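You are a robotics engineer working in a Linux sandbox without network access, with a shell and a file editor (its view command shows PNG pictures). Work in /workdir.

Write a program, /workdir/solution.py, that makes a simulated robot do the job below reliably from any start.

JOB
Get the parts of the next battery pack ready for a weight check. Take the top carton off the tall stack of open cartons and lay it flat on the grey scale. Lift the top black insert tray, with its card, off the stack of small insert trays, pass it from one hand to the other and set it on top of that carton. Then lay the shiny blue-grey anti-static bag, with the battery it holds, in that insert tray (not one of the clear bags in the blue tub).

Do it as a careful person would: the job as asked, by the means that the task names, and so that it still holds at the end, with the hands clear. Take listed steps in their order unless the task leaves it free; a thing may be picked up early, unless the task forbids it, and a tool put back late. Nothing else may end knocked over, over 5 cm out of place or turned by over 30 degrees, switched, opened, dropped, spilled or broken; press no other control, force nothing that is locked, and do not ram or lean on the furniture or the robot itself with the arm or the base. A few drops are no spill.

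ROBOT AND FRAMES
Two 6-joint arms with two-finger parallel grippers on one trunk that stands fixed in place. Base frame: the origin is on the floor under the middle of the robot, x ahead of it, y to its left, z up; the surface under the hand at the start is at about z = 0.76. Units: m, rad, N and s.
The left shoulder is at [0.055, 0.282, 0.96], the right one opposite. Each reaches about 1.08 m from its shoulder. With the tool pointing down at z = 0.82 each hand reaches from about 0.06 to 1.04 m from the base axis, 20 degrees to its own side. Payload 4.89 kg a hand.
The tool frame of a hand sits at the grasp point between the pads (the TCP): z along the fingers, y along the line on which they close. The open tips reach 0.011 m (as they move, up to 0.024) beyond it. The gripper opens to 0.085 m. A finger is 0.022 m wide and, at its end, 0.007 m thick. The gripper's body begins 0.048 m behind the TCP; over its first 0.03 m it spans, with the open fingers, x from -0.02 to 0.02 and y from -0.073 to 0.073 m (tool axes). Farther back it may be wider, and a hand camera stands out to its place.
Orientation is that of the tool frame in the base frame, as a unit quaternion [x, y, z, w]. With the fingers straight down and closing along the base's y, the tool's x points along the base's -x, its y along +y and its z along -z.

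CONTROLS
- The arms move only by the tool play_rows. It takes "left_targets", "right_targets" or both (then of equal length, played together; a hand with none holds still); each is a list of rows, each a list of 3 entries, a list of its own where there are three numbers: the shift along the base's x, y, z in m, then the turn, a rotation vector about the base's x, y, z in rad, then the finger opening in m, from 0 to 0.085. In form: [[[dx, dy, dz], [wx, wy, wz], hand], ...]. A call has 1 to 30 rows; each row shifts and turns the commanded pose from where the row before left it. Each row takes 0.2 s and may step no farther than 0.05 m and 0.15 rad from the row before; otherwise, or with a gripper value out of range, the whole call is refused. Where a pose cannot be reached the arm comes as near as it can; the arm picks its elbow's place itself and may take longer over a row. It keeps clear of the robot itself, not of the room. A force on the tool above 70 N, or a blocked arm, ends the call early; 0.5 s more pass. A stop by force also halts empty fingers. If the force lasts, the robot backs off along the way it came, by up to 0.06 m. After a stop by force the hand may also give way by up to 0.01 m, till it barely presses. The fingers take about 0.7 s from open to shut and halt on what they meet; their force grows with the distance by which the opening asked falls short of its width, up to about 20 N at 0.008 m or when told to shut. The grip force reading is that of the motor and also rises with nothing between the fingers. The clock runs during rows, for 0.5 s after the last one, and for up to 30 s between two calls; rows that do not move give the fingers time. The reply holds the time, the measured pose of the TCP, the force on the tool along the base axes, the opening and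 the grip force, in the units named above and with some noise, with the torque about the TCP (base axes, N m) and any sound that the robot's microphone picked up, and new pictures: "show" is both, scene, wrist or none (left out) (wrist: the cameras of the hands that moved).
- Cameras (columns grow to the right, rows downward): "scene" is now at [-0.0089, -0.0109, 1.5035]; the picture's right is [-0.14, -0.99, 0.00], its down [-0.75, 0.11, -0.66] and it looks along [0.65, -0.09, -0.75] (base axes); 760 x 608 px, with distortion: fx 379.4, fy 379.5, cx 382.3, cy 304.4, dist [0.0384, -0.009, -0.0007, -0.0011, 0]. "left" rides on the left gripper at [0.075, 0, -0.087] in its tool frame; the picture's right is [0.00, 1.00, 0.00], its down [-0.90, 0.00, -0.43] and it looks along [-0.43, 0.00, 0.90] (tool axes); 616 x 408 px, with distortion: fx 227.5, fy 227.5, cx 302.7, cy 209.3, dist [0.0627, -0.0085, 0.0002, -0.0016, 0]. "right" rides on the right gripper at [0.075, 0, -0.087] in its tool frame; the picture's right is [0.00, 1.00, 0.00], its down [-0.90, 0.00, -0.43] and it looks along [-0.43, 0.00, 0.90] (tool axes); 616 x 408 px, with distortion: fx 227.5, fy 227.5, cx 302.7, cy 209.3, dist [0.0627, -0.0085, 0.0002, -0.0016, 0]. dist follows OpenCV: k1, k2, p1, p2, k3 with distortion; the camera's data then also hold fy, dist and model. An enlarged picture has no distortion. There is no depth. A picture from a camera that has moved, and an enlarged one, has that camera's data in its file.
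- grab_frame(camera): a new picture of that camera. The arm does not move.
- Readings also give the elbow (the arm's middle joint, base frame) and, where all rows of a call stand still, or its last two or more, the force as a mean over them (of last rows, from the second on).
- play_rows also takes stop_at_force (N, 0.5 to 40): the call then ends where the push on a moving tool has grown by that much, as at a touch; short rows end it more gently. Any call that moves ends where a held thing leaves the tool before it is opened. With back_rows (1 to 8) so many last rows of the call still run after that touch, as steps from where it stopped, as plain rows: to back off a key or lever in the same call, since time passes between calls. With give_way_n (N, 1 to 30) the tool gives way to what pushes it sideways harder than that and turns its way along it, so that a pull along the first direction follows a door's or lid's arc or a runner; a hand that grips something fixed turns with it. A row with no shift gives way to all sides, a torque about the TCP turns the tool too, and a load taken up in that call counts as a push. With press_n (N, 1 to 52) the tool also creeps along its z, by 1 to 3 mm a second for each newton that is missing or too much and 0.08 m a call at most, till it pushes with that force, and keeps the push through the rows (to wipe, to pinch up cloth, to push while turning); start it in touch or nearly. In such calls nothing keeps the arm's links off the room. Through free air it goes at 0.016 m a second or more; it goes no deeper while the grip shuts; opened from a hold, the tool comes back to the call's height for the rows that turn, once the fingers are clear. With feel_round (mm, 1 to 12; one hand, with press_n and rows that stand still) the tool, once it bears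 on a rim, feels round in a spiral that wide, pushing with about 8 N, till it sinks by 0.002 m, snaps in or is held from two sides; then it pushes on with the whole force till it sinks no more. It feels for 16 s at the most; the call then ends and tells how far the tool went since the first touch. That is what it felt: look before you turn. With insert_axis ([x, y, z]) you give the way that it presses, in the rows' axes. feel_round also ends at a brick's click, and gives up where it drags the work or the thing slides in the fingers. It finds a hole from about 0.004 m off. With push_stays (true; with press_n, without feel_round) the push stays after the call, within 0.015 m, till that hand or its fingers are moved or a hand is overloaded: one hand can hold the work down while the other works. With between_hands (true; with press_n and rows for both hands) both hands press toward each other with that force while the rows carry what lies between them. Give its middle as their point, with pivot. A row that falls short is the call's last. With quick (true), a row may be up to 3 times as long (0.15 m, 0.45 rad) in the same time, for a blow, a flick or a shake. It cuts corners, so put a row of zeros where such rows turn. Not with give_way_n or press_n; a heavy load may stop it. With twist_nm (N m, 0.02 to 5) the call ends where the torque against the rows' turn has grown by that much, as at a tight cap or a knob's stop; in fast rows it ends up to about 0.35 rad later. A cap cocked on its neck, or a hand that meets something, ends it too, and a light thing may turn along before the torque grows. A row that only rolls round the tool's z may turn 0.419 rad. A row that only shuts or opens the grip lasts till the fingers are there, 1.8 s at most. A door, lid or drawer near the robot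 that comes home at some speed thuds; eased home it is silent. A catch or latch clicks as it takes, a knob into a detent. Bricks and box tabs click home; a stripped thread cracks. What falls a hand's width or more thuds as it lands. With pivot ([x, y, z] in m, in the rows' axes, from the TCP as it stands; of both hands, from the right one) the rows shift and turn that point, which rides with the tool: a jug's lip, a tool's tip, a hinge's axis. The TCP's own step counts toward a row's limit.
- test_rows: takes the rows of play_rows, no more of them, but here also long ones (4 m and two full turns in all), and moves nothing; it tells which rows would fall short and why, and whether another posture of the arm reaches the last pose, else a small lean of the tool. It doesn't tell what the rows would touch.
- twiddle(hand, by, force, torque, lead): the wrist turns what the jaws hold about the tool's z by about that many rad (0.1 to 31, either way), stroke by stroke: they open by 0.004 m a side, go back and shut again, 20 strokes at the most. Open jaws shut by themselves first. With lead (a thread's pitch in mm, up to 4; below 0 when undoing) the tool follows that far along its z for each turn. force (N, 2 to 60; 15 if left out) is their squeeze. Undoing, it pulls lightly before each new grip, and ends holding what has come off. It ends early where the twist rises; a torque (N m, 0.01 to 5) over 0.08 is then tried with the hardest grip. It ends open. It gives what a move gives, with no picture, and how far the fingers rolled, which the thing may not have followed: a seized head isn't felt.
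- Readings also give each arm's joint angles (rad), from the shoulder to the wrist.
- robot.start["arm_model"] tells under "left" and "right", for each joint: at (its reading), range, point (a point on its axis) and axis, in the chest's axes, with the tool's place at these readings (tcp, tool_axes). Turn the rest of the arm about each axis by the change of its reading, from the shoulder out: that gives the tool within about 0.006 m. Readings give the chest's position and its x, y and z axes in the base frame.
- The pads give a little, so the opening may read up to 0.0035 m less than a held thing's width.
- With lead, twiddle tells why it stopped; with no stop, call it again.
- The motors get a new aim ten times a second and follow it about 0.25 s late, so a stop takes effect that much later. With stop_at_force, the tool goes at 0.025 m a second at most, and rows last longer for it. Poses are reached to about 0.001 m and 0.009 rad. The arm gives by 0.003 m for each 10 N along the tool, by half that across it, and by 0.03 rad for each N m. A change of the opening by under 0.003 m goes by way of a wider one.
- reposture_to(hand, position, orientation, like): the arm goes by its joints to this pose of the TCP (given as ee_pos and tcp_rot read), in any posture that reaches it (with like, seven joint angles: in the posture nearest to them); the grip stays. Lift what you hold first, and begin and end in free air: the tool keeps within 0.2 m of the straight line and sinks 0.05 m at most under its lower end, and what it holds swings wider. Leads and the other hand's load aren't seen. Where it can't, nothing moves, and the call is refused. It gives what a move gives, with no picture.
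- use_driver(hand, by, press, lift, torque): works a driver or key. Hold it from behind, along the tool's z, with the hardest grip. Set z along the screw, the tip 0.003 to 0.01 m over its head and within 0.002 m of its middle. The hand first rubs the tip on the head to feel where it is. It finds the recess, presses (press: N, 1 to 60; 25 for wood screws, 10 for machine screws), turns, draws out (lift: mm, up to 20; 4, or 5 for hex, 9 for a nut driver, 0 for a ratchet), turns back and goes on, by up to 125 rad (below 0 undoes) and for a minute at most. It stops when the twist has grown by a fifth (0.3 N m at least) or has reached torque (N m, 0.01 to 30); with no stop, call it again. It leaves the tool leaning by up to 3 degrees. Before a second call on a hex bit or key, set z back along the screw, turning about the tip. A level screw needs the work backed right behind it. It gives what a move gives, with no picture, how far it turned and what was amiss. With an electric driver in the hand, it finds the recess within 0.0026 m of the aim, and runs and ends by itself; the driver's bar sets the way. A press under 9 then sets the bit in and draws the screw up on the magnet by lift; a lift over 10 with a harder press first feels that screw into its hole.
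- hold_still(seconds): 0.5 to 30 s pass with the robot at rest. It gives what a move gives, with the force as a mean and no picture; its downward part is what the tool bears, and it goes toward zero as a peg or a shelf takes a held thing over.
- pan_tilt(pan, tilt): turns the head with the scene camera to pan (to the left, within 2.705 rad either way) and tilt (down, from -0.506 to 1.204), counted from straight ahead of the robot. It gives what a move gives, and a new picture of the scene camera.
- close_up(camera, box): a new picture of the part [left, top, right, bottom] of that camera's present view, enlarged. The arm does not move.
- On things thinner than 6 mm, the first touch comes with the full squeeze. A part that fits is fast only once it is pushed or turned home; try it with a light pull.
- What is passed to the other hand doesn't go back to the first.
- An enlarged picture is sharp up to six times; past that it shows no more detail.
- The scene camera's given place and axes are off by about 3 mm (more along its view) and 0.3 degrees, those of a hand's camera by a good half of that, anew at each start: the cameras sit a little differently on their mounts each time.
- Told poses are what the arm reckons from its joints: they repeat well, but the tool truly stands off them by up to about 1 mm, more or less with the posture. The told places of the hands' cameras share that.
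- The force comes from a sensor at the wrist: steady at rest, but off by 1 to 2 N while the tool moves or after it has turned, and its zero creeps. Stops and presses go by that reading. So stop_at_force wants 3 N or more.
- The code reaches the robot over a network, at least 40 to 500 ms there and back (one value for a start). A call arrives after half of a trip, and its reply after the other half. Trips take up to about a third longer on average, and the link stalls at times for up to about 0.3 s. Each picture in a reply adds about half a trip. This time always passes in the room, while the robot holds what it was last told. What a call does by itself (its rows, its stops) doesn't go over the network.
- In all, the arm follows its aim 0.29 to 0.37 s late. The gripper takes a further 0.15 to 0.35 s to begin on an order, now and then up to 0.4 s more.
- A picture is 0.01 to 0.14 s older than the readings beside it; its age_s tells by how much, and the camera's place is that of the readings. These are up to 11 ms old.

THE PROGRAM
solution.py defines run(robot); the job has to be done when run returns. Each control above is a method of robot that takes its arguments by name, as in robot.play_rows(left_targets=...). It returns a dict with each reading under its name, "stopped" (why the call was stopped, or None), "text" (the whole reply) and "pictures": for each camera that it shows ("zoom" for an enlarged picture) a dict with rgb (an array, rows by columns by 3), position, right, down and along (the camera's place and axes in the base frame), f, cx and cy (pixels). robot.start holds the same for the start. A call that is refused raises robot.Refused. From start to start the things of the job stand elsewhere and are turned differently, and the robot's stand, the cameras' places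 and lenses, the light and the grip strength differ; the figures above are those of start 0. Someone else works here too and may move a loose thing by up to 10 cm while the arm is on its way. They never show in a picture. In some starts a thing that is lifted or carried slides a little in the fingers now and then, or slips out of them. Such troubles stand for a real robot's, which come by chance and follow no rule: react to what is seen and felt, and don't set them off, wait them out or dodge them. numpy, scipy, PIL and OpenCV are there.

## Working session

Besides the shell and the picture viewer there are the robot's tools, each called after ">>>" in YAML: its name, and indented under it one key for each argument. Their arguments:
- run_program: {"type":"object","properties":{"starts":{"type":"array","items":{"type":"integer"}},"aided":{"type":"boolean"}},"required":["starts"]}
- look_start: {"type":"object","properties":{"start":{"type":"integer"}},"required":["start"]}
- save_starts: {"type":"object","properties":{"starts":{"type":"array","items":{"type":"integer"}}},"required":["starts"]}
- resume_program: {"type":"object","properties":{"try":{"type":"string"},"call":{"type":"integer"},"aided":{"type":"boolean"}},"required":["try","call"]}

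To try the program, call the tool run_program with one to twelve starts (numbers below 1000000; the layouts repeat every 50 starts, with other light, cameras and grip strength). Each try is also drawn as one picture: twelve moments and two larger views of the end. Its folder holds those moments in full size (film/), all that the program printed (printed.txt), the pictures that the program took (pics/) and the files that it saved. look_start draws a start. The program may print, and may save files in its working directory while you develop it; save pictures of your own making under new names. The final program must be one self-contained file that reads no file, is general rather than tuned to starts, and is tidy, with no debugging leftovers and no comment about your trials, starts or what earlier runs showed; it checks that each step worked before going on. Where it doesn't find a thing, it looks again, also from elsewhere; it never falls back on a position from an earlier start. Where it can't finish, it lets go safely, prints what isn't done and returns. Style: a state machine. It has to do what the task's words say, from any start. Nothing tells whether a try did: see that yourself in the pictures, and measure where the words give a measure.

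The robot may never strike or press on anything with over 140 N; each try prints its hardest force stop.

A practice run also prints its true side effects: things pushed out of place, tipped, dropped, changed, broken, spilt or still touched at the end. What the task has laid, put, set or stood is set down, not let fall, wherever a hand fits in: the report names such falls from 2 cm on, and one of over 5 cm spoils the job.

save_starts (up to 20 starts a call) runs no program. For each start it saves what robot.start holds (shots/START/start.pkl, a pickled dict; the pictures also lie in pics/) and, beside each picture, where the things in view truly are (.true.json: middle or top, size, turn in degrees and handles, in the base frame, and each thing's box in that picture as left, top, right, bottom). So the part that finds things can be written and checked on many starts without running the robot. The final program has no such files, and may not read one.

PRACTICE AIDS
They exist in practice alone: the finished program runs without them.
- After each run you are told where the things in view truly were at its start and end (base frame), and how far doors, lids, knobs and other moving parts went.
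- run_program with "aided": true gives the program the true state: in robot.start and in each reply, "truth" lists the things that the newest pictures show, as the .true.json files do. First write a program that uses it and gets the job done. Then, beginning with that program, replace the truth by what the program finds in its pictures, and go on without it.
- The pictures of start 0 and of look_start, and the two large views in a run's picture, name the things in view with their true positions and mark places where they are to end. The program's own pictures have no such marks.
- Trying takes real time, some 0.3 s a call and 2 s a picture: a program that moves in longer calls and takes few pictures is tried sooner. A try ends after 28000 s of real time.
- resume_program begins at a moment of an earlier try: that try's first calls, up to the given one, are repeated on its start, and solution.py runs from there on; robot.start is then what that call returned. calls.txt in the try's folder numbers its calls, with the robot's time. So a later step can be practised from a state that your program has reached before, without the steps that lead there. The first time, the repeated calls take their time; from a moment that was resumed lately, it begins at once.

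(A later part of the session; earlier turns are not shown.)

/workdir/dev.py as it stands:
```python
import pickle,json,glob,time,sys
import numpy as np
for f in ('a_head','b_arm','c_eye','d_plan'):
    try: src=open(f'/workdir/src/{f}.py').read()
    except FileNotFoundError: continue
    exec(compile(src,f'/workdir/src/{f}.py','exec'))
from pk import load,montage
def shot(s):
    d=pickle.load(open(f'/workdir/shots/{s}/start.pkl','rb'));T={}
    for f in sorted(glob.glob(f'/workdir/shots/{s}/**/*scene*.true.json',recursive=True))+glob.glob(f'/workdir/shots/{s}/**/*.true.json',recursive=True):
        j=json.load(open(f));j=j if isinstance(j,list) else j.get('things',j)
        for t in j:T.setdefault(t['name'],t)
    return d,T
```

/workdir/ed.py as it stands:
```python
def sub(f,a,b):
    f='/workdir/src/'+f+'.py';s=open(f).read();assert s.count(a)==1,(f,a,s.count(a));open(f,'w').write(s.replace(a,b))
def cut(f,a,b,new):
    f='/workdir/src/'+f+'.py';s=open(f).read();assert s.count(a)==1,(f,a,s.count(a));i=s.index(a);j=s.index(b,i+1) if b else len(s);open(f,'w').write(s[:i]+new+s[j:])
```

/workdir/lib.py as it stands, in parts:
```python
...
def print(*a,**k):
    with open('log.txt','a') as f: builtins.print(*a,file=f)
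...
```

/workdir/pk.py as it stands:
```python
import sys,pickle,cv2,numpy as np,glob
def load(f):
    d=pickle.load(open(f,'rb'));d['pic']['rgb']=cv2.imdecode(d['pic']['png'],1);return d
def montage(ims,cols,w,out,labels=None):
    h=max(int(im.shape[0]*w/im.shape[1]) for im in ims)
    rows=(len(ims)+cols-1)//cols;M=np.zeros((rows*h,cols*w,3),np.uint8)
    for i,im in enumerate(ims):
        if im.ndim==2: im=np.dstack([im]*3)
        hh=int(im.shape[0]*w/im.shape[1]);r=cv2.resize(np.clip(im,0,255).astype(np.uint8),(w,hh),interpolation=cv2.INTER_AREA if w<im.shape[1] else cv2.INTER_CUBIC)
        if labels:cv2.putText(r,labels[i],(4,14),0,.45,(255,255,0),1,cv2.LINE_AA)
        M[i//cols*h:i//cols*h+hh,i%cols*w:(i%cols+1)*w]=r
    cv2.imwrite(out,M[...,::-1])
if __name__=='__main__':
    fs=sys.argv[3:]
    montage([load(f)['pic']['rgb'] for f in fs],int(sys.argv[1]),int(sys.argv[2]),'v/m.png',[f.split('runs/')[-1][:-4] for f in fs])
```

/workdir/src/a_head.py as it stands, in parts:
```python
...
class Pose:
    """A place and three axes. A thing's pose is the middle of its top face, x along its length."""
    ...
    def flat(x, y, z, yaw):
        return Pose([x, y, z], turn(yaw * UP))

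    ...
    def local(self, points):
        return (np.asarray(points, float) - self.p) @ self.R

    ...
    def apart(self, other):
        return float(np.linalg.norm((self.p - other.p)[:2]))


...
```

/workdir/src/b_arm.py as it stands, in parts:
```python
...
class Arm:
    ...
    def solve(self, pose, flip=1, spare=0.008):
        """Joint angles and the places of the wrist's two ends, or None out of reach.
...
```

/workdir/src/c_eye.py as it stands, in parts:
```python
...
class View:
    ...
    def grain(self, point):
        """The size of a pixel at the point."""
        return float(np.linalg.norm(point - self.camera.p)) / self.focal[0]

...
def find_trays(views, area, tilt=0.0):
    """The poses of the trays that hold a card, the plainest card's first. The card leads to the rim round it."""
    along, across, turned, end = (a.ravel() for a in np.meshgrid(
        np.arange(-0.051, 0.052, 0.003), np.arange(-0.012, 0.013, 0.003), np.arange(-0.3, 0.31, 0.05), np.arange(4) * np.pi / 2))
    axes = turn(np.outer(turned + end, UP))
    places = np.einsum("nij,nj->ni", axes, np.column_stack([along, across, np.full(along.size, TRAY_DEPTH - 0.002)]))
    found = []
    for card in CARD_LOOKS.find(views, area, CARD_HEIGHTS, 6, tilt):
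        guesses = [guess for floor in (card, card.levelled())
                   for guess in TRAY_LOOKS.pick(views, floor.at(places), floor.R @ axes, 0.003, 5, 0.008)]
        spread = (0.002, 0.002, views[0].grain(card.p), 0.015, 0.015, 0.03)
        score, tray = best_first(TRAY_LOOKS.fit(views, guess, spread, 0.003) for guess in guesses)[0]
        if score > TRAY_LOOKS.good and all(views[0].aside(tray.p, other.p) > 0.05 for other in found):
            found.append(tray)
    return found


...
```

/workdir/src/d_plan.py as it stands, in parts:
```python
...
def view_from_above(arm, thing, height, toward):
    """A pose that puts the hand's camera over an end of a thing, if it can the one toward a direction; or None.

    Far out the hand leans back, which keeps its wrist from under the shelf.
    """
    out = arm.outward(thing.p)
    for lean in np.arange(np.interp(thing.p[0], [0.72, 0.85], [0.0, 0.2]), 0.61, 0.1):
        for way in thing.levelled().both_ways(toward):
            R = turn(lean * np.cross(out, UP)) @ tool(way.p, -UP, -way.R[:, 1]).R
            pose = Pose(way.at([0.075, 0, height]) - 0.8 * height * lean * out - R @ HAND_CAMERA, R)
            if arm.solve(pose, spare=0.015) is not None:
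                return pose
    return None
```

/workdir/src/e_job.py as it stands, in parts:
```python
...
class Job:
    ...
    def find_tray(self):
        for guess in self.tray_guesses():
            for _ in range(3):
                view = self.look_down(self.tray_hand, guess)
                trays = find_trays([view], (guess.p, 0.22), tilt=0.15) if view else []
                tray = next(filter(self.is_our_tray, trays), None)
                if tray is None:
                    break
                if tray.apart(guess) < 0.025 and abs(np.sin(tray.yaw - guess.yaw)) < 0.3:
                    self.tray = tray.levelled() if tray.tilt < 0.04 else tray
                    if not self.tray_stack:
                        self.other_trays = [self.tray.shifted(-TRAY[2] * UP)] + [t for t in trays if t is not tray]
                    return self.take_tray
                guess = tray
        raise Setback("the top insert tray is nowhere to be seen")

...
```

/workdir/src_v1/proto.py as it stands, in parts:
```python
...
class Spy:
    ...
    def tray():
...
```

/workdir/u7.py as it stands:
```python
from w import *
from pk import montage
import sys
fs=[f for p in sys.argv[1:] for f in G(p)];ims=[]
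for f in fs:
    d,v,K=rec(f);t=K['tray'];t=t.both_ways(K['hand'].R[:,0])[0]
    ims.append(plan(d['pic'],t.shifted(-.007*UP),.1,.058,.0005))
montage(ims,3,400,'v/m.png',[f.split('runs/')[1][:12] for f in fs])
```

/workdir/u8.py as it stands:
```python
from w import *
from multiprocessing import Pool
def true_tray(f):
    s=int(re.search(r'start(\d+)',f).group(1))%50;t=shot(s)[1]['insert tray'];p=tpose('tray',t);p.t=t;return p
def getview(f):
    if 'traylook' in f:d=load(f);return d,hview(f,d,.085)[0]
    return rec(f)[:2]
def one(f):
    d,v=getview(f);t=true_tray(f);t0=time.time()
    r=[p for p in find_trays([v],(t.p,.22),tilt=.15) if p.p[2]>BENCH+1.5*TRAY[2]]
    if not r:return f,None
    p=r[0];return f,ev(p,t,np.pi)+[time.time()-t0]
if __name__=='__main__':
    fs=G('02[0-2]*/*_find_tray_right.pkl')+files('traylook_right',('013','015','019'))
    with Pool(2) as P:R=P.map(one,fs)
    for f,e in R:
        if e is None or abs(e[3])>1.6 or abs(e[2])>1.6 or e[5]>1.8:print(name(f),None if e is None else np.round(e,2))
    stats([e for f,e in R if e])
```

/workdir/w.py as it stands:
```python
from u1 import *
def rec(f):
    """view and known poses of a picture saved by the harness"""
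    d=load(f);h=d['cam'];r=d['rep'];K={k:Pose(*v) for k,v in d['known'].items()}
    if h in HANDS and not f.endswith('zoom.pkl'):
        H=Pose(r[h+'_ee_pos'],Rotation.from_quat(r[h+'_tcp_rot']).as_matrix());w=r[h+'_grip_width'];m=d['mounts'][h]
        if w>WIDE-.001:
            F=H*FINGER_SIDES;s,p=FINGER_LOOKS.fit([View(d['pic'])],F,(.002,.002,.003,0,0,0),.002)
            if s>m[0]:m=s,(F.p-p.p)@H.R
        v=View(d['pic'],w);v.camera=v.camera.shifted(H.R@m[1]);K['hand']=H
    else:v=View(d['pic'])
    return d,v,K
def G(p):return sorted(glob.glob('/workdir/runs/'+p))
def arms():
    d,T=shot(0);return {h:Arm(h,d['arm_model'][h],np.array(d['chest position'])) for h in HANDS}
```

View /workdir/v/m.png

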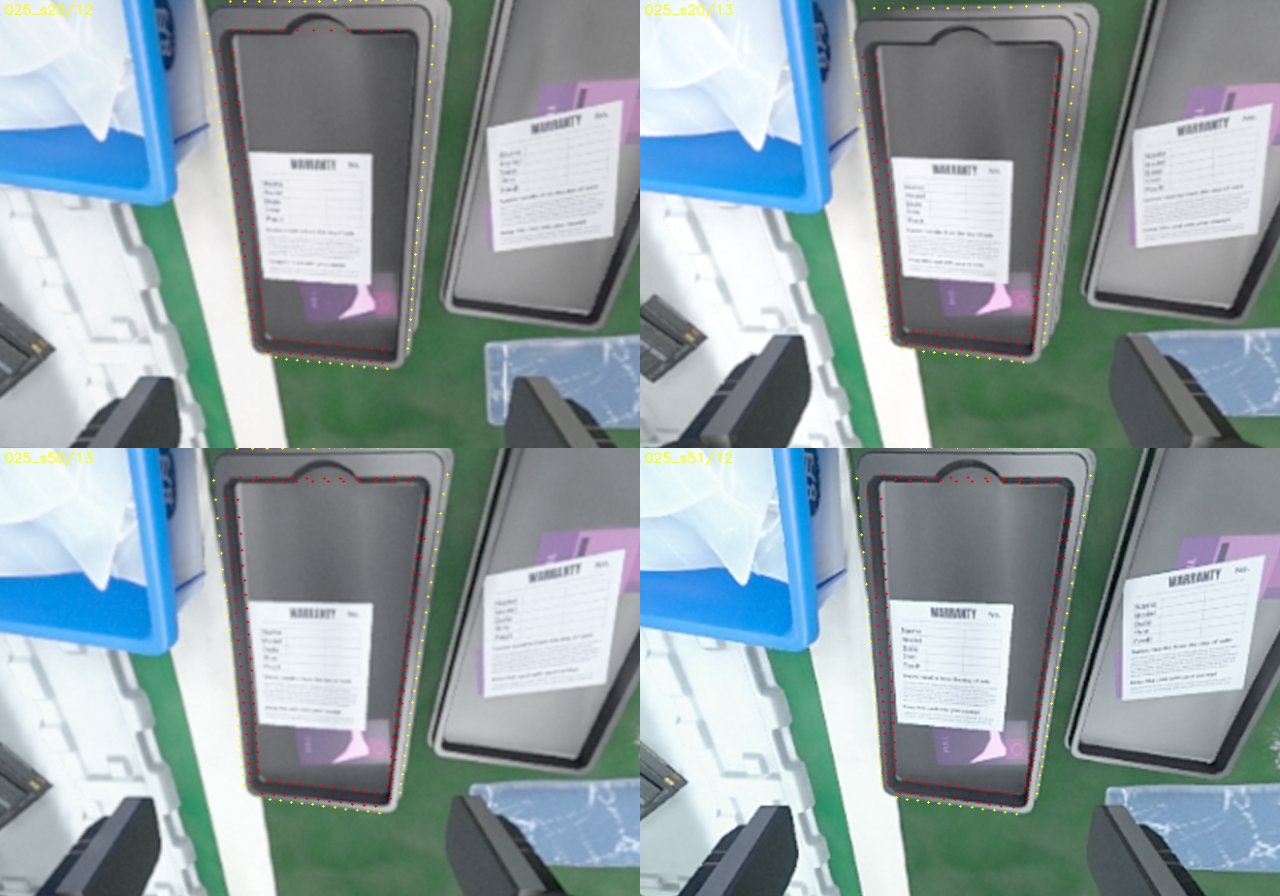

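```bash
cd /workdir && python3 - <<'E'
from ed import *
sub('d_plan','- 0.8 * height * lean * out -','- height * max(0.0, lean - 0.2) * out -')
sub('c_eye','(0.002, 0.002, views[0].grain(card.p), 0.015, 0.015, 0.03)','(0.002, 0.002, 0.0005, 0.015, 0.015, 0.03)')
sub('e_job','if tray.apart(guess) < 0.025 and abs','if (np.abs(tray.local(guess.p)) < [0.035, 0.025, 0.05]).all() and abs')
E
export OMP_NUM_THREADS=1; python3 u8.py; python3 - <<'E'
from w import *
A=arms()['right']
for x in(.877,.927,.96):
  for y in(-.107,-.207):
    p=view_from_above(A,Pose.flat(x,y,.82,np.radians(-94)),.2,A.homeward);print(p.p,np.degrees(np.arccos(-p.R[2,2])).round(),A.solve(p)[1][0])
E
python3 u7.py '025*/*check_bag*.pkl'; grep "TRUE bag" runs/025_start57/log.txt | tr '\n' ' ' | sed 's/None//g; s/TRUE bag//g; s/  */ /g'
```

```text
021_s0/12_find_tray_right [ 0.43 -1.98  1.47  2.26  0.04  0.63  1.69]
021_s0/13_find_tray_right [ 0.53 -1.83  1.2   1.63 -0.23  0.55  1.73]
021_s2/13_find_tray_right [ 0.5   2.16  0.63  0.48 -0.16  2.35  1.71]
021_s8/12_find_tray_right [ 0.44 -0.43  1.62  0.16  0.09  0.07  1.71]
022_s10/12_find_tray_right [ 0.47 -3.17 -0.18 -0.97 -0.15  2.16  1.64]
022_s22/12_find_tray_right [ 0.49 -3.35  0.05 -1.78  0.04  1.02  1.65]
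013_s3/16_traylook_right [ 0.65 -2.24 -1.94  0.39  0.25  0.33  1.66]
015_s10/17_traylook_right None
019_s12/17_traylook_right [  0.55  -7.14 -32.06   0.97  -1.81   0.31   1.58]
019_s13/14_traylook_right [ 0.62 -1.68  0.44  1.84 -0.06  0.37  1.61]
019_s14/14_traylook_right [ 0.6  -1.26  0.57  2.42 -0.12  0.58  1.65]
   n 49 mean [ 0.56 -2.07 -0.45  0.2  -0.12  0.54  1.73] 
        sd [0.06 1.14 4.61 0.86 0.3  0.51 0.19] 
       min [  0.43  -7.14 -32.06  -1.78  -1.81   0.04   1.56] 
       max [0.65 2.16 1.62 2.42 0.54 2.35 2.52]
[ 0.893 -0.101  0.941] 11.0 [ 0.848 -0.118  1.178]
[ 0.893 -0.203  0.939] 11.0 [ 0.847 -0.215  1.177]
[ 0.931 -0.106  0.946] 17.0 [ 0.864 -0.13   1.177]
[ 0.943 -0.203  0.939] 11.0 [ 0.897 -0.214  1.177]
[ 0.964 -0.106  0.946] 17.0 [ 0.897 -0.129  1.177]
[ 0.965 -0.206  0.943] 17.0 [ 0.895 -0.222  1.175]
 [0.716, -0.019, 0.764] [0.716, -0.02, 0.763] [0.715, -0.019, 0.767] [0.712, -0.02, 0.77] [0.721, -0.009, 0.803] [0.71, -0.014, 0.77] [0.71, -0.014, 0.769] [0.709, -0.013, 0.768] [0.708, -0.02, 0.771] [0.707, -0.022, 0.778] [0.732, -0.017, 0.875] [0.731, -0.016, 0.889] [0.488, -0.376, 0.925] [0.489, -0.376, 0.926] [0.459, -0.382, 0.817] [0.461, -0.38, 0.815] 
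```

View /workdir/v/m.png

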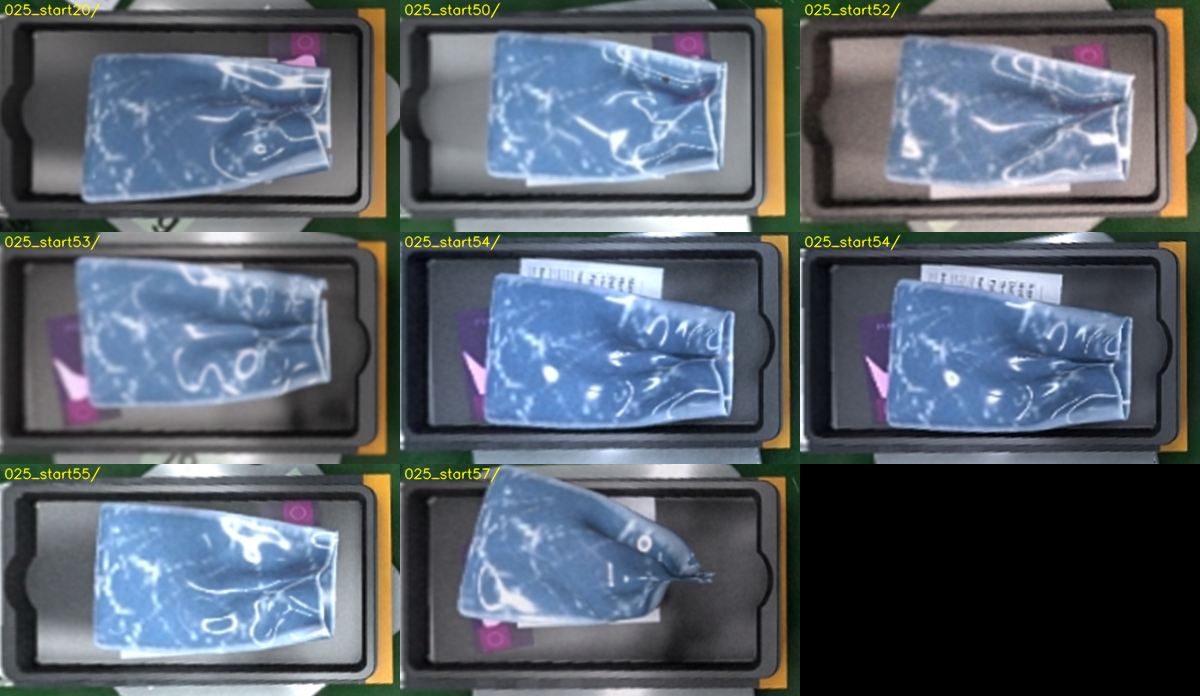

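```bash
cd /workdir && cat src/x3.py | head -60; cat bagtab.py; for d in runs/0{0,1}*; do [ -f $d/solution.py ] && echo $(basename $d | cut -c1-3); done | uniq -c | tr '\n' ' '; grep -n "== take_bag" runs/025_start5[05]/log.txt
```

```text
KEY={0.4526:16,0.4505:29,0.502:11,0.5238:20,0.4768:22}
def quiet(robot,b):
    for h in HANDS:
        try:b.park(h);b.move(h,tool(b.pose[h].p+[0,0,.3],[1,0,.9],heading(np.pi/2)))
        except Exception as e:log(e)
    robot.pan_tilt(pan=2.5,tilt=-.4)
def run(robot):
    r=Spy(robot);b=Body(r)
    mode=EXP[KEY[robot.start['left_ee_pos'][0]]]
    b.park('left');b.park('right');sc=r.pan_tilt(pan=-.1,tilt=.85)['pictures']['scene']
    g=r.pose('bag').turned(np.pi*UP);a=g.R[:,0];n=-g.R[:,1]
    M=np.array([-.2,-.05,0])
    def zoom(P,tag,half=.12):
        r.tag=tag;d=P-sc['position'];z=d@sc['along'];u=sc['cx']+sc['f']*(d@sc['right'])/z;v=sc['cy']+sc['f']*(d@sc['down'])/z
        k=half*sc['f']/z;rep=r.close_up(camera='scene',box=[int(u-k),int(v-.8*k),int(u+k),int(v+.8*k)])
        for t in rep['truth']:
            if 'bag' in t['name'] or 'battery' in t['name'] and 'carton' not in t['name']:log('T',tag,t['name'],t['centre'],t.get('top_z'),t.get('tilt'),b.width('right'),b.squeeze('right'))
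    def pic(tag):
        r.tag=tag;rep=r.grab_frame(camera='right')
        for t in rep['truth']:
            if 'battery' in t['name'] and 'carton' not in t['name'] and t['centre'][1]>-.2 and t['centre'][0]<.9:log('T',tag,t['name'],t['centre'],t.get('yaw'),t.get('tilt'))
    def close(G,ws,press=.0015,floor=0):
        for w in ws:
            P=G.at_height(BENCH+tip_reach(max(w,floor))-press)
            b.play('right',[(b.pose['right'],w)]+[(q,w) for q in between(b.pose['right'],P,2)])
        return P
    def land(G,w,press=-.0007):
        G=G.at_height(BENCH+tip_reach(w)-press)
        b.travel('right',G.shifted(.025*UP),opening=w,clear=.9);b.move('right',G,step=.008);return G
    def hang(P):
        pic('grip');zoom(g.p,'grip')
        b.move('right',P.shifted(.04*UP),step=.008);zoom(g.p+.03*UP,'half')
        b.move('right',P.shifted(.14*UP-.03*a),step=.012);zoom(g.p+.08*UP,'up')
        Q=P.shifted(M)
        b.move('right',Q.shifted(.14*UP-.09*a),step=.02)
        b.move('right',*[Q.shifted((.11*np.sin(t)+.002)*UP-.1*(1-np.cos(t))*a) for t in(1.3,.9,.45,0)],step=.012)
        b.grip('right',.05);return Q
    w,off,side,extra=mode
    b.travel('left',tool(g.p+[-.06,.14,.09],[0,-1,-.9],np.array([1.,0,0])),opening=WIDE) if 0 else None
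    for k in range(3):
        g=r.pose('bag').turned(np.pi*UP);a=g.R[:,0];n=-g.R[:,1];M=np.array([[-.17,.02,0],[.13,.06,0],[-.13,-.04,0]][k])
        G=tool(g.at([off,side,0]),-UP,n).at_height(BENCH+tip_reach(w)+.006)
        try:
            b.travel('right',G.shifted(.02*UP),opening=w,clear=.85);b.move('right',G,step=.01)
            z=b.touch_down('right',.012);b.move('right',b.pose['right'].shifted(extra*UP));b.grip('right',0);P=b.pose['right']
            f=b.reading['right_wrist_force'][2]
            b.move('right',P.shifted(.12*UP-.015*a),step=.012);f-=b.reading['right_wrist_force'][2]
            if k==0:pic('up')
            Q=P.shifted(M);b.move('right',Q.shifted(.12*UP-.015*a).turned(-1.2*UP),step=.025);zoom(g.p+M+.08*UP,'up')
            t=r.T['bag'];low=np.array(t['corners'])[:,2].min()-.88
            b.move('right',Q.shifted(.12*UP-.015*a),step=.025)
            wd=b.width('right'),b.squeeze('right')
            b.move('right',Q.shifted(.07*UP-.015*a),Q.shifted(.006*UP),step=.012);b.grip('right',.04)
            b.move('right',b.pose['right'].shifted(.06*UP),step=.015);b.move('right',tool(g.at([-.03,0,.1])+M,-UP,n),opening=WIDE);pic('end')
            e=r.pose('bag').turned(np.pi*UP)
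            log('R',k,'touch %.4f press %.1f'%(z,f),wd,'hang %.3f'%low,'dev',(g.shifted(M).local(e.p)*1000).round()[:2],'yaw %.0f'%np.degrees(wrap(e.yaw-g.yaw)),r.T['bag']['centre'][2],r.T['bag']['top_z'])
        except Setback as e:log('SETBACK',e)
    quiet(robot,b)
from dev import *
import re
np.set_printoptions(precision=1,suppress=True,linewidth=200)
none={'013_start3','014_start16','016_start20','016_start16','016_start11'}
ims=[];L=[]
for d in sorted(glob.glob('runs/01[2-6]_start*')):
    fs=sorted(glob.glob(d+'/*baglaid*.pkl')+glob.glob(d+'/*bagmoved*.pkl'))
    if not fs:continue
    D=load(fs[-1]);t=[t for t in D['truth'] if t['name'].startswith('front filled')][0]
    r=D['pic']['right'];yaw=np.arctan2(r[1],r[0])+np.pi/2
    if 'laid' in fs[-1]:
        l=[l for l in open(d+'/log.txt') if re.search(r' r .* w 0.0(59|6)\d* 0\.\d',l)][-1];p=np.array(eval(l[l.index('['):l.index(']')+1]));z=.801
    else:p=D['pic']['position']-.075*heading(yaw);z=.76
    F=Pose.flat(p[0],p[1],z,yaw);c=F.local(t['centre'])*1000+[20,0,-4];C=F.local(t['corners'])*1000+[20,0,0];C=C[np.argsort(np.arctan2(C[:,1],C[:,0]))]
    print(d[5:],'NONE' if d[5:] in none else 'flag',c,'%.1f'%np.linalg.norm(c),'top %.0f'%((t['top_z']-z)*1000),C.round().astype(int).tolist())
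    if 'moved' in fs[-1]:ims.append(D['pic']['rgb'][150:310,223:383]);L.append(d[5:]+(' NONE' if d[5:] in none else ''))
montage(ims,5,300,'v/m.png',L);print(D['rep'].keys())
      1 003       1 004       1 005       1 006       2 007       3 008       3 009       2 010       2 011       2 012       8 013       5 014       5 015       5 016       5 017       5 018       6 019 runs/025_start50/log.txt:170:== take_bag call 96
runs/025_start55/log.txt:169:== take_bag call 96
```

```bash
cd /workdir && for r in 016 017 018; do grep -h "^EXP" runs/${r}_start16/solution.py; for d in runs/${r}_*; do echo $d; grep -h "^R \|^SETB" $d/log.txt | cut -c1-130; done; done; python3 bagtab.py | cut -c1-60
```

```text
EXP={16:('drag',0,.1,-90),11:('drag',0,.1,-40),29:('clamp',-.28,.05,0),20:('clamp',-.02,.11,-20),22:('clamp',-.02,.11,15)}
runs/016_start11
runs/016_start16
runs/016_start20
runs/016_start22
runs/016_start29
EXP={16:'A',11:'D',29:'E',20:'G',22:'H'}
runs/017_start11
SETBACK stopped in row 25 (right hand): the force on the tool passed its limit at 70 N (the readings are from after the stop); the
runs/017_start16
runs/017_start20
runs/017_start22
runs/017_start29
EXP={16:(.036,.053,0,0),11:(.05,.053,0,.001),29:(.026,.053,0,0),20:(.036,.058,.003,.001),22:(.036,.048,-.003,.001)}
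runs/018_start11
R 0 touch 0.7605 press 4.6 (0.0016, 3.5) hang -0.070 dev [ 6. -3.] yaw 4 0.767 0.784
R 1 touch 0.7605 press 6.7 (0.002, 5.2) hang -0.062 dev [ 4. -0.] yaw -7 0.77 0.792
R 2 touch 0.7592 press 6.4 (0.0016, 40.0) hang -0.060 dev [-1.  7.] yaw -11 0.771 0.793
runs/018_start16
R 0 touch 0.7624 press 2.7 (0.0016, 34.2) hang -0.086 dev [9. 1.] yaw 5 0.767 0.779
R 1 touch 0.7615 press 3.0 (0.0013, 34.2) hang -0.074 dev [ 7. -7.] yaw 6 0.766 0.779
R 2 touch 0.7610 press 3.9 (0.0016, 8.9) hang -0.082 dev [ 5. -5.] yaw 8 0.767 0.781
runs/018_start20
R 0 touch 0.7613 press 0.8 (0.0, 20.0) hang -0.119 dev [-167.   38.] yaw 0 0.763 0.769
SETBACK the hand fell short of its pose
R 2 touch 0.7608 press 0.4 (0.0, 20.3) hang -0.119 dev [-133.  -26.] yaw 0 0.764 0.769
runs/018_start22
R 0 touch 0.7635 press 3.3 (0.0015, 30.7) hang -0.063 dev [6. 2.] yaw -4 0.767 0.783
R 1 touch 0.7630 press 1.1 (0.0011, 30.6) hang -0.084 dev [3. 2.] yaw 0 0.767 0.781
R 2 touch 0.7615 press 2.8 (0.0015, 11.3) hang -0.030 dev [-0. -1.] yaw -9 0.767 0.786
runs/018_start29
R 0 touch 0.7632 press 0.7 (0.0, 35.9) hang -0.119 dev [-167.   38.] yaw -0 0.763 0.769
SETBACK the hand fell short of its pose
R 2 touch 0.7618 press 2.5 (0.0004, 0.1) hang -0.118 dev [-134.  -27.] yaw 0 0.763 0.77
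012_start0 flag [0.4 2.9 6. ] 6.7 top 26 [[-64, -30, 3], [57
012_start16 flag [1.9 0.7 7. ] 7.3 top 30 [[-61, -35, 6], [5
013_start1 flag [0.6 3.7 7. ] 7.9 top 28 [[-61, -34, 7], [58
013_start2 flag [-0.3  0.5  7. ] 7.0 top 31 [[-62, -37, 10],
013_start3 NONE [1.  0.8 7. ] 7.1 top 28 [[-63, -35, 5], [58
013_start5 flag [1.7 0.9 8. ] 8.2 top 33 [[-61, -34, 8], [58
013_start6 flag [0.3 2.7 8. ] 8.4 top 29 [[-63, -31, 7], [56
013_start7 flag [ 1.3 -1.4  8. ] 8.2 top 35 [[-59, -37, 12],
014_start16 NONE [1.1 1.1 7. ] 7.2 top 33 [[-62, -36, 6], [5
014_start21 flag [ 2.2 -1.4  8. ] 8.4 top 32 [[-57, -43, 14]
014_start26 flag [-0.3  1.7  8. ] 8.2 top 30 [[-63, -34, 7],
014_start28 flag [ 0.9 -0.4  8. ] 8.1 top 30 [[-60, -38, 16]
014_start29 flag [ 0.  -0.8  8. ] 8.0 top 32 [[-60, -40, 8],
015_start10 flag [0.6 0.7 7. ] 7.1 top 29 [[-62, -37, 6], [5
015_start11 flag [-0.3  1.   7. ] 7.1 top 30 [[-60, -40, 10]
015_start8 flag [2.6 0.1 9. ] 9.4 top 34 [[-60, -36, 5], [60
016_start11 NONE [ 1.7 -0.6  1. ] 2.0 top 12 [[-62, -38, 2],
016_start16 NONE [ 1.5 -0.1  1. ] 1.8 top 12 [[-63, -38, 2],
016_start20 NONE [ 2.2 -1.3  6. ] 6.5 top 25 [[-60, -41, 8],
016_start22 flag [-1.  -1.4  8. ] 8.2 top 31 [[-61, -43, 12]
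016_start29 flag [ 2.3 -2.1  7. ] 7.7 top 30 [[-59, -42, 9],
dict_keys(['stopped', 'taken'])
```

```bash
cd /workdir && ls && wc -l src/*.py && cat mk.sh && cat src/a_head.py src/b_arm.py
```

```text
__pycache__
bagtab.py
cal.py
data.py
dev.py
e1.py
e2.py
e3.py
e4.py
e5.py
e6.py
e7.py
ed.py
lib.py
mk.sh
mm.py
mont.py
pics
pk.py
runs
shots
sm.sh
solution.py
src
src_v1
start0
t1.py
t2.py
t3.py
t4.py
t5.py
t6.py
t7.py
tab.py
u1.py
u2.py
u3.py
u4.py
u5.py
u6.py
u7.py
u8.py
u9.py
v
w.py
  139 src/a_head.py
  216 src/b_arm.py
  317 src/c_eye.py
  195 src/d_plan.py
  526 src/e_job.py
   27 src/mis.py
  134 src/proto.py
   73 src/spy.py
   29 src/x1.py
   54 src/x2.py
   58 src/x3.py
   14 src/x4.py
 1782 total
#!/bin/sh
cd /workdir/src && cat a_head.py b_arm.py c_eye.py d_plan.py e_job.py "$@" > ../solution.py && cd .. && python3 -c "import solution" && wc -l solution.py
"""Gets the parts of a battery pack ready for a weight check.

The left hand takes the top carton by its overhanging end and lays it on the
scale. The right hand pinches the rim of the top insert tray and passes it to
the left hand, which sets it on the carton. The bag is then pinched at its mouth,
away from the battery, and laid in that tray. Every state checks its own result
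and names the state that follows.
"""
from collections import Counter
from dataclasses import dataclass
from itertools import product

import cv2
import numpy as np
from scipy.spatial.transform import Rotation

HANDS = ("left", "right")
UP = np.array([0.0, 0.0, 1.0])
BENCH = 0.76
WIDE = 0.085

# Length, width and height of the things (m).
CARTON = (0.198, 0.109, 0.0204)
FLAP = (0.036, 0.109)
SCALE = (0.160, 0.170, 0.018)
TRAY = (0.187, 0.100, 0.0135)
CARD = (0.072, 0.064)
BAG = (0.125, 0.075, 0.004)

TARE_BUTTON = np.array([0.052, -0.062, 0.0])   # in the scale's frame
TRAY_RIM = 0.0455                              # from the tray's middle to that of a long rim
TRAY_DEPTH = 0.011                             # from the rim down to the tray's floor
HAND_CAMERA = np.array([0.075, 0.0, -0.087])   # in the tool's frame


# ------------------------------------------------------------------ geometry

def wrap(angle):
    return (angle + np.pi) % (2 * np.pi) - np.pi


def unit(vector):
    return np.asarray(vector, float) / np.linalg.norm(vector)


def heading(angle):
    return np.array([np.cos(angle), np.sin(angle), 0.0])


def turn(rotvec):
    return Rotation.from_rotvec(rotvec).as_matrix()


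class Pose:
    """A place and three axes. A thing's pose is the middle of its top face, x along its length."""

    def __init__(self, p, R=None):
        self.p = np.array(p, float)
        self.R = np.eye(3) if R is None else np.array(R, float)

    @staticmethod
    def flat(x, y, z, yaw):
        return Pose([x, y, z], turn(yaw * UP))

    @property
    def yaw(self):
        return float(np.arctan2(self.R[1, 0], self.R[0, 0]))

    @property
    def tilt(self):
        return float(np.arccos(np.clip(self.R[2, 2], -1, 1)))

    def at(self, local):
        return np.asarray(local, float) @ self.R.T + self.p

    def local(self, points):
        return (np.asarray(points, float) - self.p) @ self.R

    def shifted(self, by):
        return Pose(self.p + by, self.R)

    def at_height(self, z):
        return Pose([self.p[0], self.p[1], z], self.R)

    def levelled(self):
        return Pose.flat(*self.p, self.yaw)

    def turned(self, rotvec, about=None):
        about = self.p if about is None else about
        R = turn(rotvec)
        return Pose(about + R @ (self.p - about), R @ self.R)

    def both_ways(self, toward):
        """The pose and its half turn, first the one whose x points more toward the given direction."""
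        return sorted((self, self.turned(np.pi * self.R[:, 2])), key=lambda pose: -pose.R[:, 0] @ toward)

    def inverse(self):
        return Pose(-self.p @ self.R, self.R.T)

    def __mul__(self, other):
        return Pose(self.at(other.p), self.R @ other.R)

    def step_to(self, other):
        return other.p - self.p, Rotation.from_matrix(other.R @ self.R.T).as_rotvec()

    def apart(self, other):
        return float(np.linalg.norm((self.p - other.p)[:2]))


def tool(p, fingers, closing):
    """The tool's pose with its fingers and its line of closing along the given directions."""
    z = unit(fingers)
    y = unit(closing - z * (closing @ z))
    return Pose(p, np.column_stack([np.cross(y, z), y, z]))


def tip_reach(opening):
    """How far the fingertips stand beyond the TCP."""
    return float(np.interp(opening, [0.0, 0.02, 0.04, 0.06, 0.075, WIDE],
                           [0.0245, 0.0244, 0.0228, 0.0193, 0.0149, 0.0113]))


def box_distance(points, length, width, radius=0.0):
    """Signed distance of points from a rounded rectangle about the origin."""
    d = np.abs(np.asarray(points)[..., :2]) - [length / 2 - radius, width / 2 - radius]
    return np.linalg.norm(np.maximum(d, 0), axis=-1) + np.minimum(d.max(axis=-1), 0) - radius


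def footprint(size, spacing=0.02):
    """Points spread over a thing's top face, in its own frame."""
    xs, ys = np.meshgrid(*(np.linspace(-s / 2, s / 2, int(s / spacing) + 2) for s in size[:2]))
    return np.column_stack([xs.ravel(), ys.ravel(), np.zeros(xs.size)])


def between(start, goal, count):
    shift, rotvec = start.step_to(goal)
    return [Pose(start.p + s * shift, turn(s * rotvec) @ start.R) for s in np.linspace(0, 1, count + 1)[1:]]


# ---------------------------------------------------------------------- arms

class Setback(Exception):
    """A step did not work and has to be tried anew."""


class Arm:
    """Inverse kinematics of one arm, with the lengths taken from the robot's own model."""

    def __init__(self, hand, model, chest):
        points, axis = np.array(model["point"]), np.array(model["axis"][1])
        links = np.diff(points[[0, 3, 4, 5, 6]], axis=0)
        sideways = links @ axis
        self.side = 1 if hand == "left" else -1
        self.homeward = np.array([-0.6, 0.8 * self.side, 0.0])
        self.parking = tool([0.5, 0.42 * self.side, 1.47], [1, 0.25 * self.side, -0.6],
                            heading(np.pi / 2 + 0.25 * self.side))
        self.in_front = tool([0.48, 0.15 * self.side, 1.1], [0.6, -0.4 * self.side, -0.6], -self.side * UP)
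        self.base = chest + points[0]
        self.offset = sideways.sum()
        self.upper, self.fore = np.linalg.norm(links - np.outer(sideways, axis), axis=1)[:2]
        self.wrist = float(abs(links[3] @ model["axis"][5]))
        self.tool = float(abs((np.array(model["tcp"]) - points[5]) @ model["axis"][6]))
        self.limits = np.array(model["range"])

    def outward(self, point):
        d = point - self.base
        return heading(np.arctan2(d[1], d[0]))

    def solve(self, pose, flip=1, spare=0.008):
        """Joint angles and the places of the wrist's two ends, or None out of reach.

        With flip -1 the wrist is turned over, which keeps it above a hand that points outward.
        """
        z = pose.R[:, 2]
        centre = pose.p - self.tool * z
        w = centre - self.base
        if np.hypot(w[0], w[1]) < abs(self.offset) + 0.03:
            return None
        radial = np.sqrt(w[0] ** 2 + w[1] ** 2 - self.offset ** 2)
        pan = np.arctan2(w[1], w[0]) - np.arctan2(self.offset, radial)
        out, across = heading(pan), heading(pan + np.pi / 2)
        pitch = np.arctan2(-flip * z @ out, -flip * z[2])
        link = np.cos(pitch) * out - np.sin(pitch) * UP
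        r, v = radial - self.wrist * np.cos(pitch), w[2] + self.wrist * np.sin(pitch)
        if not 0.15 < np.hypot(r, v) < self.upper + self.fore - spare:
            return None
        elbow = np.arccos((r * r + v * v - self.upper ** 2 - self.fore ** 2) / (2 * self.upper * self.fore))
        lift = np.arctan2(r, v) - np.arctan2(self.fore * np.sin(elbow), self.upper + self.fore * np.cos(elbow))
        joints = np.array([
            -self.side * pan, lift, 0.0, elbow, wrap(lift + elbow - pitch - 1.8) + 1.8,
            np.arctan2(flip * np.hypot(z @ out, z[2]), -self.side * z @ across),
            -self.side * np.arctan2(np.cross(-link, pose.R[:, 0]) @ z, -link @ pose.R[:, 0])])
        room = np.delete(np.minimum(joints - self.limits[:, 0], self.limits[:, 1] - joints), 2)
        if room.min() < 0.06:
            return None
        return joints, np.array([centre, centre - self.wrist * link - self.offset * across])

    def follows(self, poses, flip=1, spare=0.008):
        """Whether the arm goes through the poses in one posture."""
        before = None
        for pose in poses[:1] + [q for a, b in zip(poses, poses[1:]) for q in between(a, b, 10)]:
            solved = self.solve(pose, flip, spare)
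            if solved is None or (before is not None and np.abs(solved[0] - before).max() > 1.2):
                return False
            before = solved[0]
        return True


class Body:
    """Moves the hands to poses and keeps track of what they were last told."""

    def __init__(self, robot):
        self.robot = robot
        self.reading = robot.start
        chest = np.array(robot.start["chest position"])
        self.arm = {h: Arm(h, robot.start["arm_model"][h], chest) for h in HANDS}
        self.pose = {h: self.measured(h) for h in HANDS}
        self.opening = {h: float(np.clip(self.width(h), 0, WIDE)) for h in HANDS}

    def measured(self, hand):
        return Pose(self.reading[hand + "_ee_pos"], Rotation.from_quat(self.reading[hand + "_tcp_rot"]).as_matrix())

    def width(self, hand):
        return self.reading[hand + "_grip_width"]

    def flip(self, hand):
        return 1 if self.reading[hand + "_joint angles"][5] > 0 else -1

    def rest(self):
        """Lets the arms settle, and takes note if a hand isn't where it was sent."""
        self.reading = self.robot.hold_still(seconds=0.5)
        for hand in HANDS:
            if self.astray(hand, 0.0025, 0.025):
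                self.pose[hand] = self.measured(hand)

    def astray(self, hand, distance, angle):
        shift, rotvec = self.pose[hand].step_to(self.measured(hand))
        return np.linalg.norm(shift) > distance or np.linalg.norm(rotvec) > angle

    def play(self, hand, steps, **options):
        """Plays (pose, opening) steps, one a row; gives the reason for a stop, if there was one."""
        for first in range(0, len(steps), 30):
            rows = []
            for pose, opening in steps[first:first + 30]:
                shift, rotvec = self.pose[hand].step_to(pose)
                rows.append([shift.tolist(), rotvec.tolist(), float(opening)])
                self.pose[hand], self.opening[hand] = pose, opening
            self.reading = self.robot.play_rows(**{hand + "_targets": rows}, **options)
            stopped = self.reading["stopped"]
            if not stopped and self.astray(hand, 0.015, 0.1):
                stopped = "the hand fell short of its pose"
            if stopped:
                self.rest()
                self.pose = {h: self.measured(h) for h in HANDS}
                return stopped
        return None

    def sweep(self, hand, poses, opening=None):
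        """Goes through the poses, one a row."""
        opening = self.opening[hand] if opening is None else opening
        stopped = self.play(hand, [(pose, opening) for pose in poses])
        if stopped:
            raise Setback(stopped)

    def move(self, hand, *goals, opening=None, step=0.04, wait=0):
        """Goes through the goals on straight lines, easing in and out of each."""
        poses, start = [], self.pose[hand]
        for goal in goals:
            shift, rotvec = start.step_to(goal)
            size = max(np.linalg.norm(shift) / step, np.linalg.norm(rotvec) / min(0.14, 5 * step))
            if size > 1e-3:
                count = int(np.ceil(size)) + (2 if size > 1 else 0)
                speeds = np.minimum(1.0, np.minimum(np.arange(1, count + 1), np.arange(count, 0, -1)) / 3)
                for s in np.cumsum(speeds) / speeds.sum():
                    poses.append(Pose(start.p + s * shift, turn(s * rotvec) @ start.R))
            start = goal
        self.sweep(hand, poses + [start] * wait, opening)

    def can_go(self, hand, *goals):
        """Whether the robot reckons that the hand gets through the goals without meeting its body."""
        steps = [a.step_to(b) for a, b in zip((self.pose[hand],) + goals, goals)]
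        rows = [[shift.tolist(), rotvec.tolist(), self.opening[hand]] for shift, rotvec in steps]
        return "fall short" not in self.robot.test_rows(**{hand + "_targets": rows})["text"]

    def grip(self, hand, opening):
        """Opens or shuts the fingers; gives their width once they are at rest."""
        for _ in range(4):
            before = self.width(hand)
            self.play(hand, [(self.pose[hand], opening)] * 3)
            if min(abs(self.width(hand) - before), abs(self.width(hand) - opening)) < 0.0006:
                break
        return self.width(hand)

    def feel(self, hand, goal):
        """Creeps to the goal, or till the hand touches something; tells whether it did."""
        count = int(np.clip(np.linalg.norm(goal.p - self.pose[hand].p) / 0.0012, 4, 30))
        steps = [(pose, self.opening[hand]) for pose in between(self.pose[hand], goal, count)]
        return self.play(hand, steps, stop_at_force=3) is not None

    def let_go(self, hand):
        """Opens the fingers a little and draws them back."""
        self.grip(hand, min(WIDE, self.width(hand) + 0.016))
        self.move(hand, self.pose[hand] * Pose([0, 0, -0.045]), step=0.012)

    def travel(self, hand, goal, flip=1, opening=None, clear=0.97):
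        """Takes an empty hand to the goal by way of a clear height, in the given posture."""
        arm, start = self.arm[hand], self.pose[hand]
        if arm.solve(goal, flip) is None:
            raise Setback("a pose is out of the %s hand's reach" % hand)
        way = [self.raised(hand, start, clear, self.flip(hand)), self.raised(hand, goal, clear, flip), goal]
        rolled_back = between(way[0], way[1], 2)[0] * Pose.flat(0, 0, 0, np.pi)
        for poses in (way, [way[0], rolled_back, *way[1:]]):
            if flip == self.flip(hand) and arm.follows(poses, flip, spare=0.002):
                self.move(hand, *poses, opening=opening, step=0.045)
                return
        self.move(hand, way[0], opening=opening)
        for shift in ([0, 0, 0], [-0.04, 0.03, 0.04], [-0.08, -0.04, 0.08], [-0.12, 0.08, 0.14], [0.0, -0.1, 0.14]):
            if self.reposture(hand, way[1].shifted(np.multiply(shift, [1, arm.side, 1])), flip):
                self.move(hand, way[1], goal, opening=opening, wait=1)
                return
        raise Setback("the %s arm found no way to change its posture" % hand)

    def reposture(self, hand, goal, flip):
        """Goes by the joints to the goal; tells whether the hand got there."""
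        solved = self.arm[hand].solve(goal, flip)
        if solved is None:
            return False
        try:
            self.robot.reposture_to(hand=hand, position=goal.p.tolist(), like=solved[0].tolist(),
                                    orientation=Rotation.from_matrix(goal.R).as_quat().tolist())
        except self.robot.Refused:
            return False
        self.rest()
        self.pose[hand] = self.measured(hand)
        return self.pose[hand].apart(goal) < 0.02

    def raised(self, hand, pose, height, flip):
        """The pose lifted to the height, or as near to it as the arm reaches."""
        for z in np.arange(height, pose.p[2], -0.02):
            if self.arm[hand].solve(pose.at_height(z), flip) is not None:
                return pose.at_height(z)
        return pose

    def parked(self, hand):
        return np.linalg.norm(self.pose[hand].p - self.arm[hand].parking.p) < 0.02

    def park(self, hand):
        """Takes a hand up on its own side, out of the head's view of the bench."""
        arm = self.arm[hand]
        if self.flip(hand) < 0:
            self.move(hand, self.raised(hand, self.pose[hand], 0.91, -1), arm.in_front)
        if not self.parked(hand):
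            self.travel(hand, arm.parking, opening=WIDE)
```

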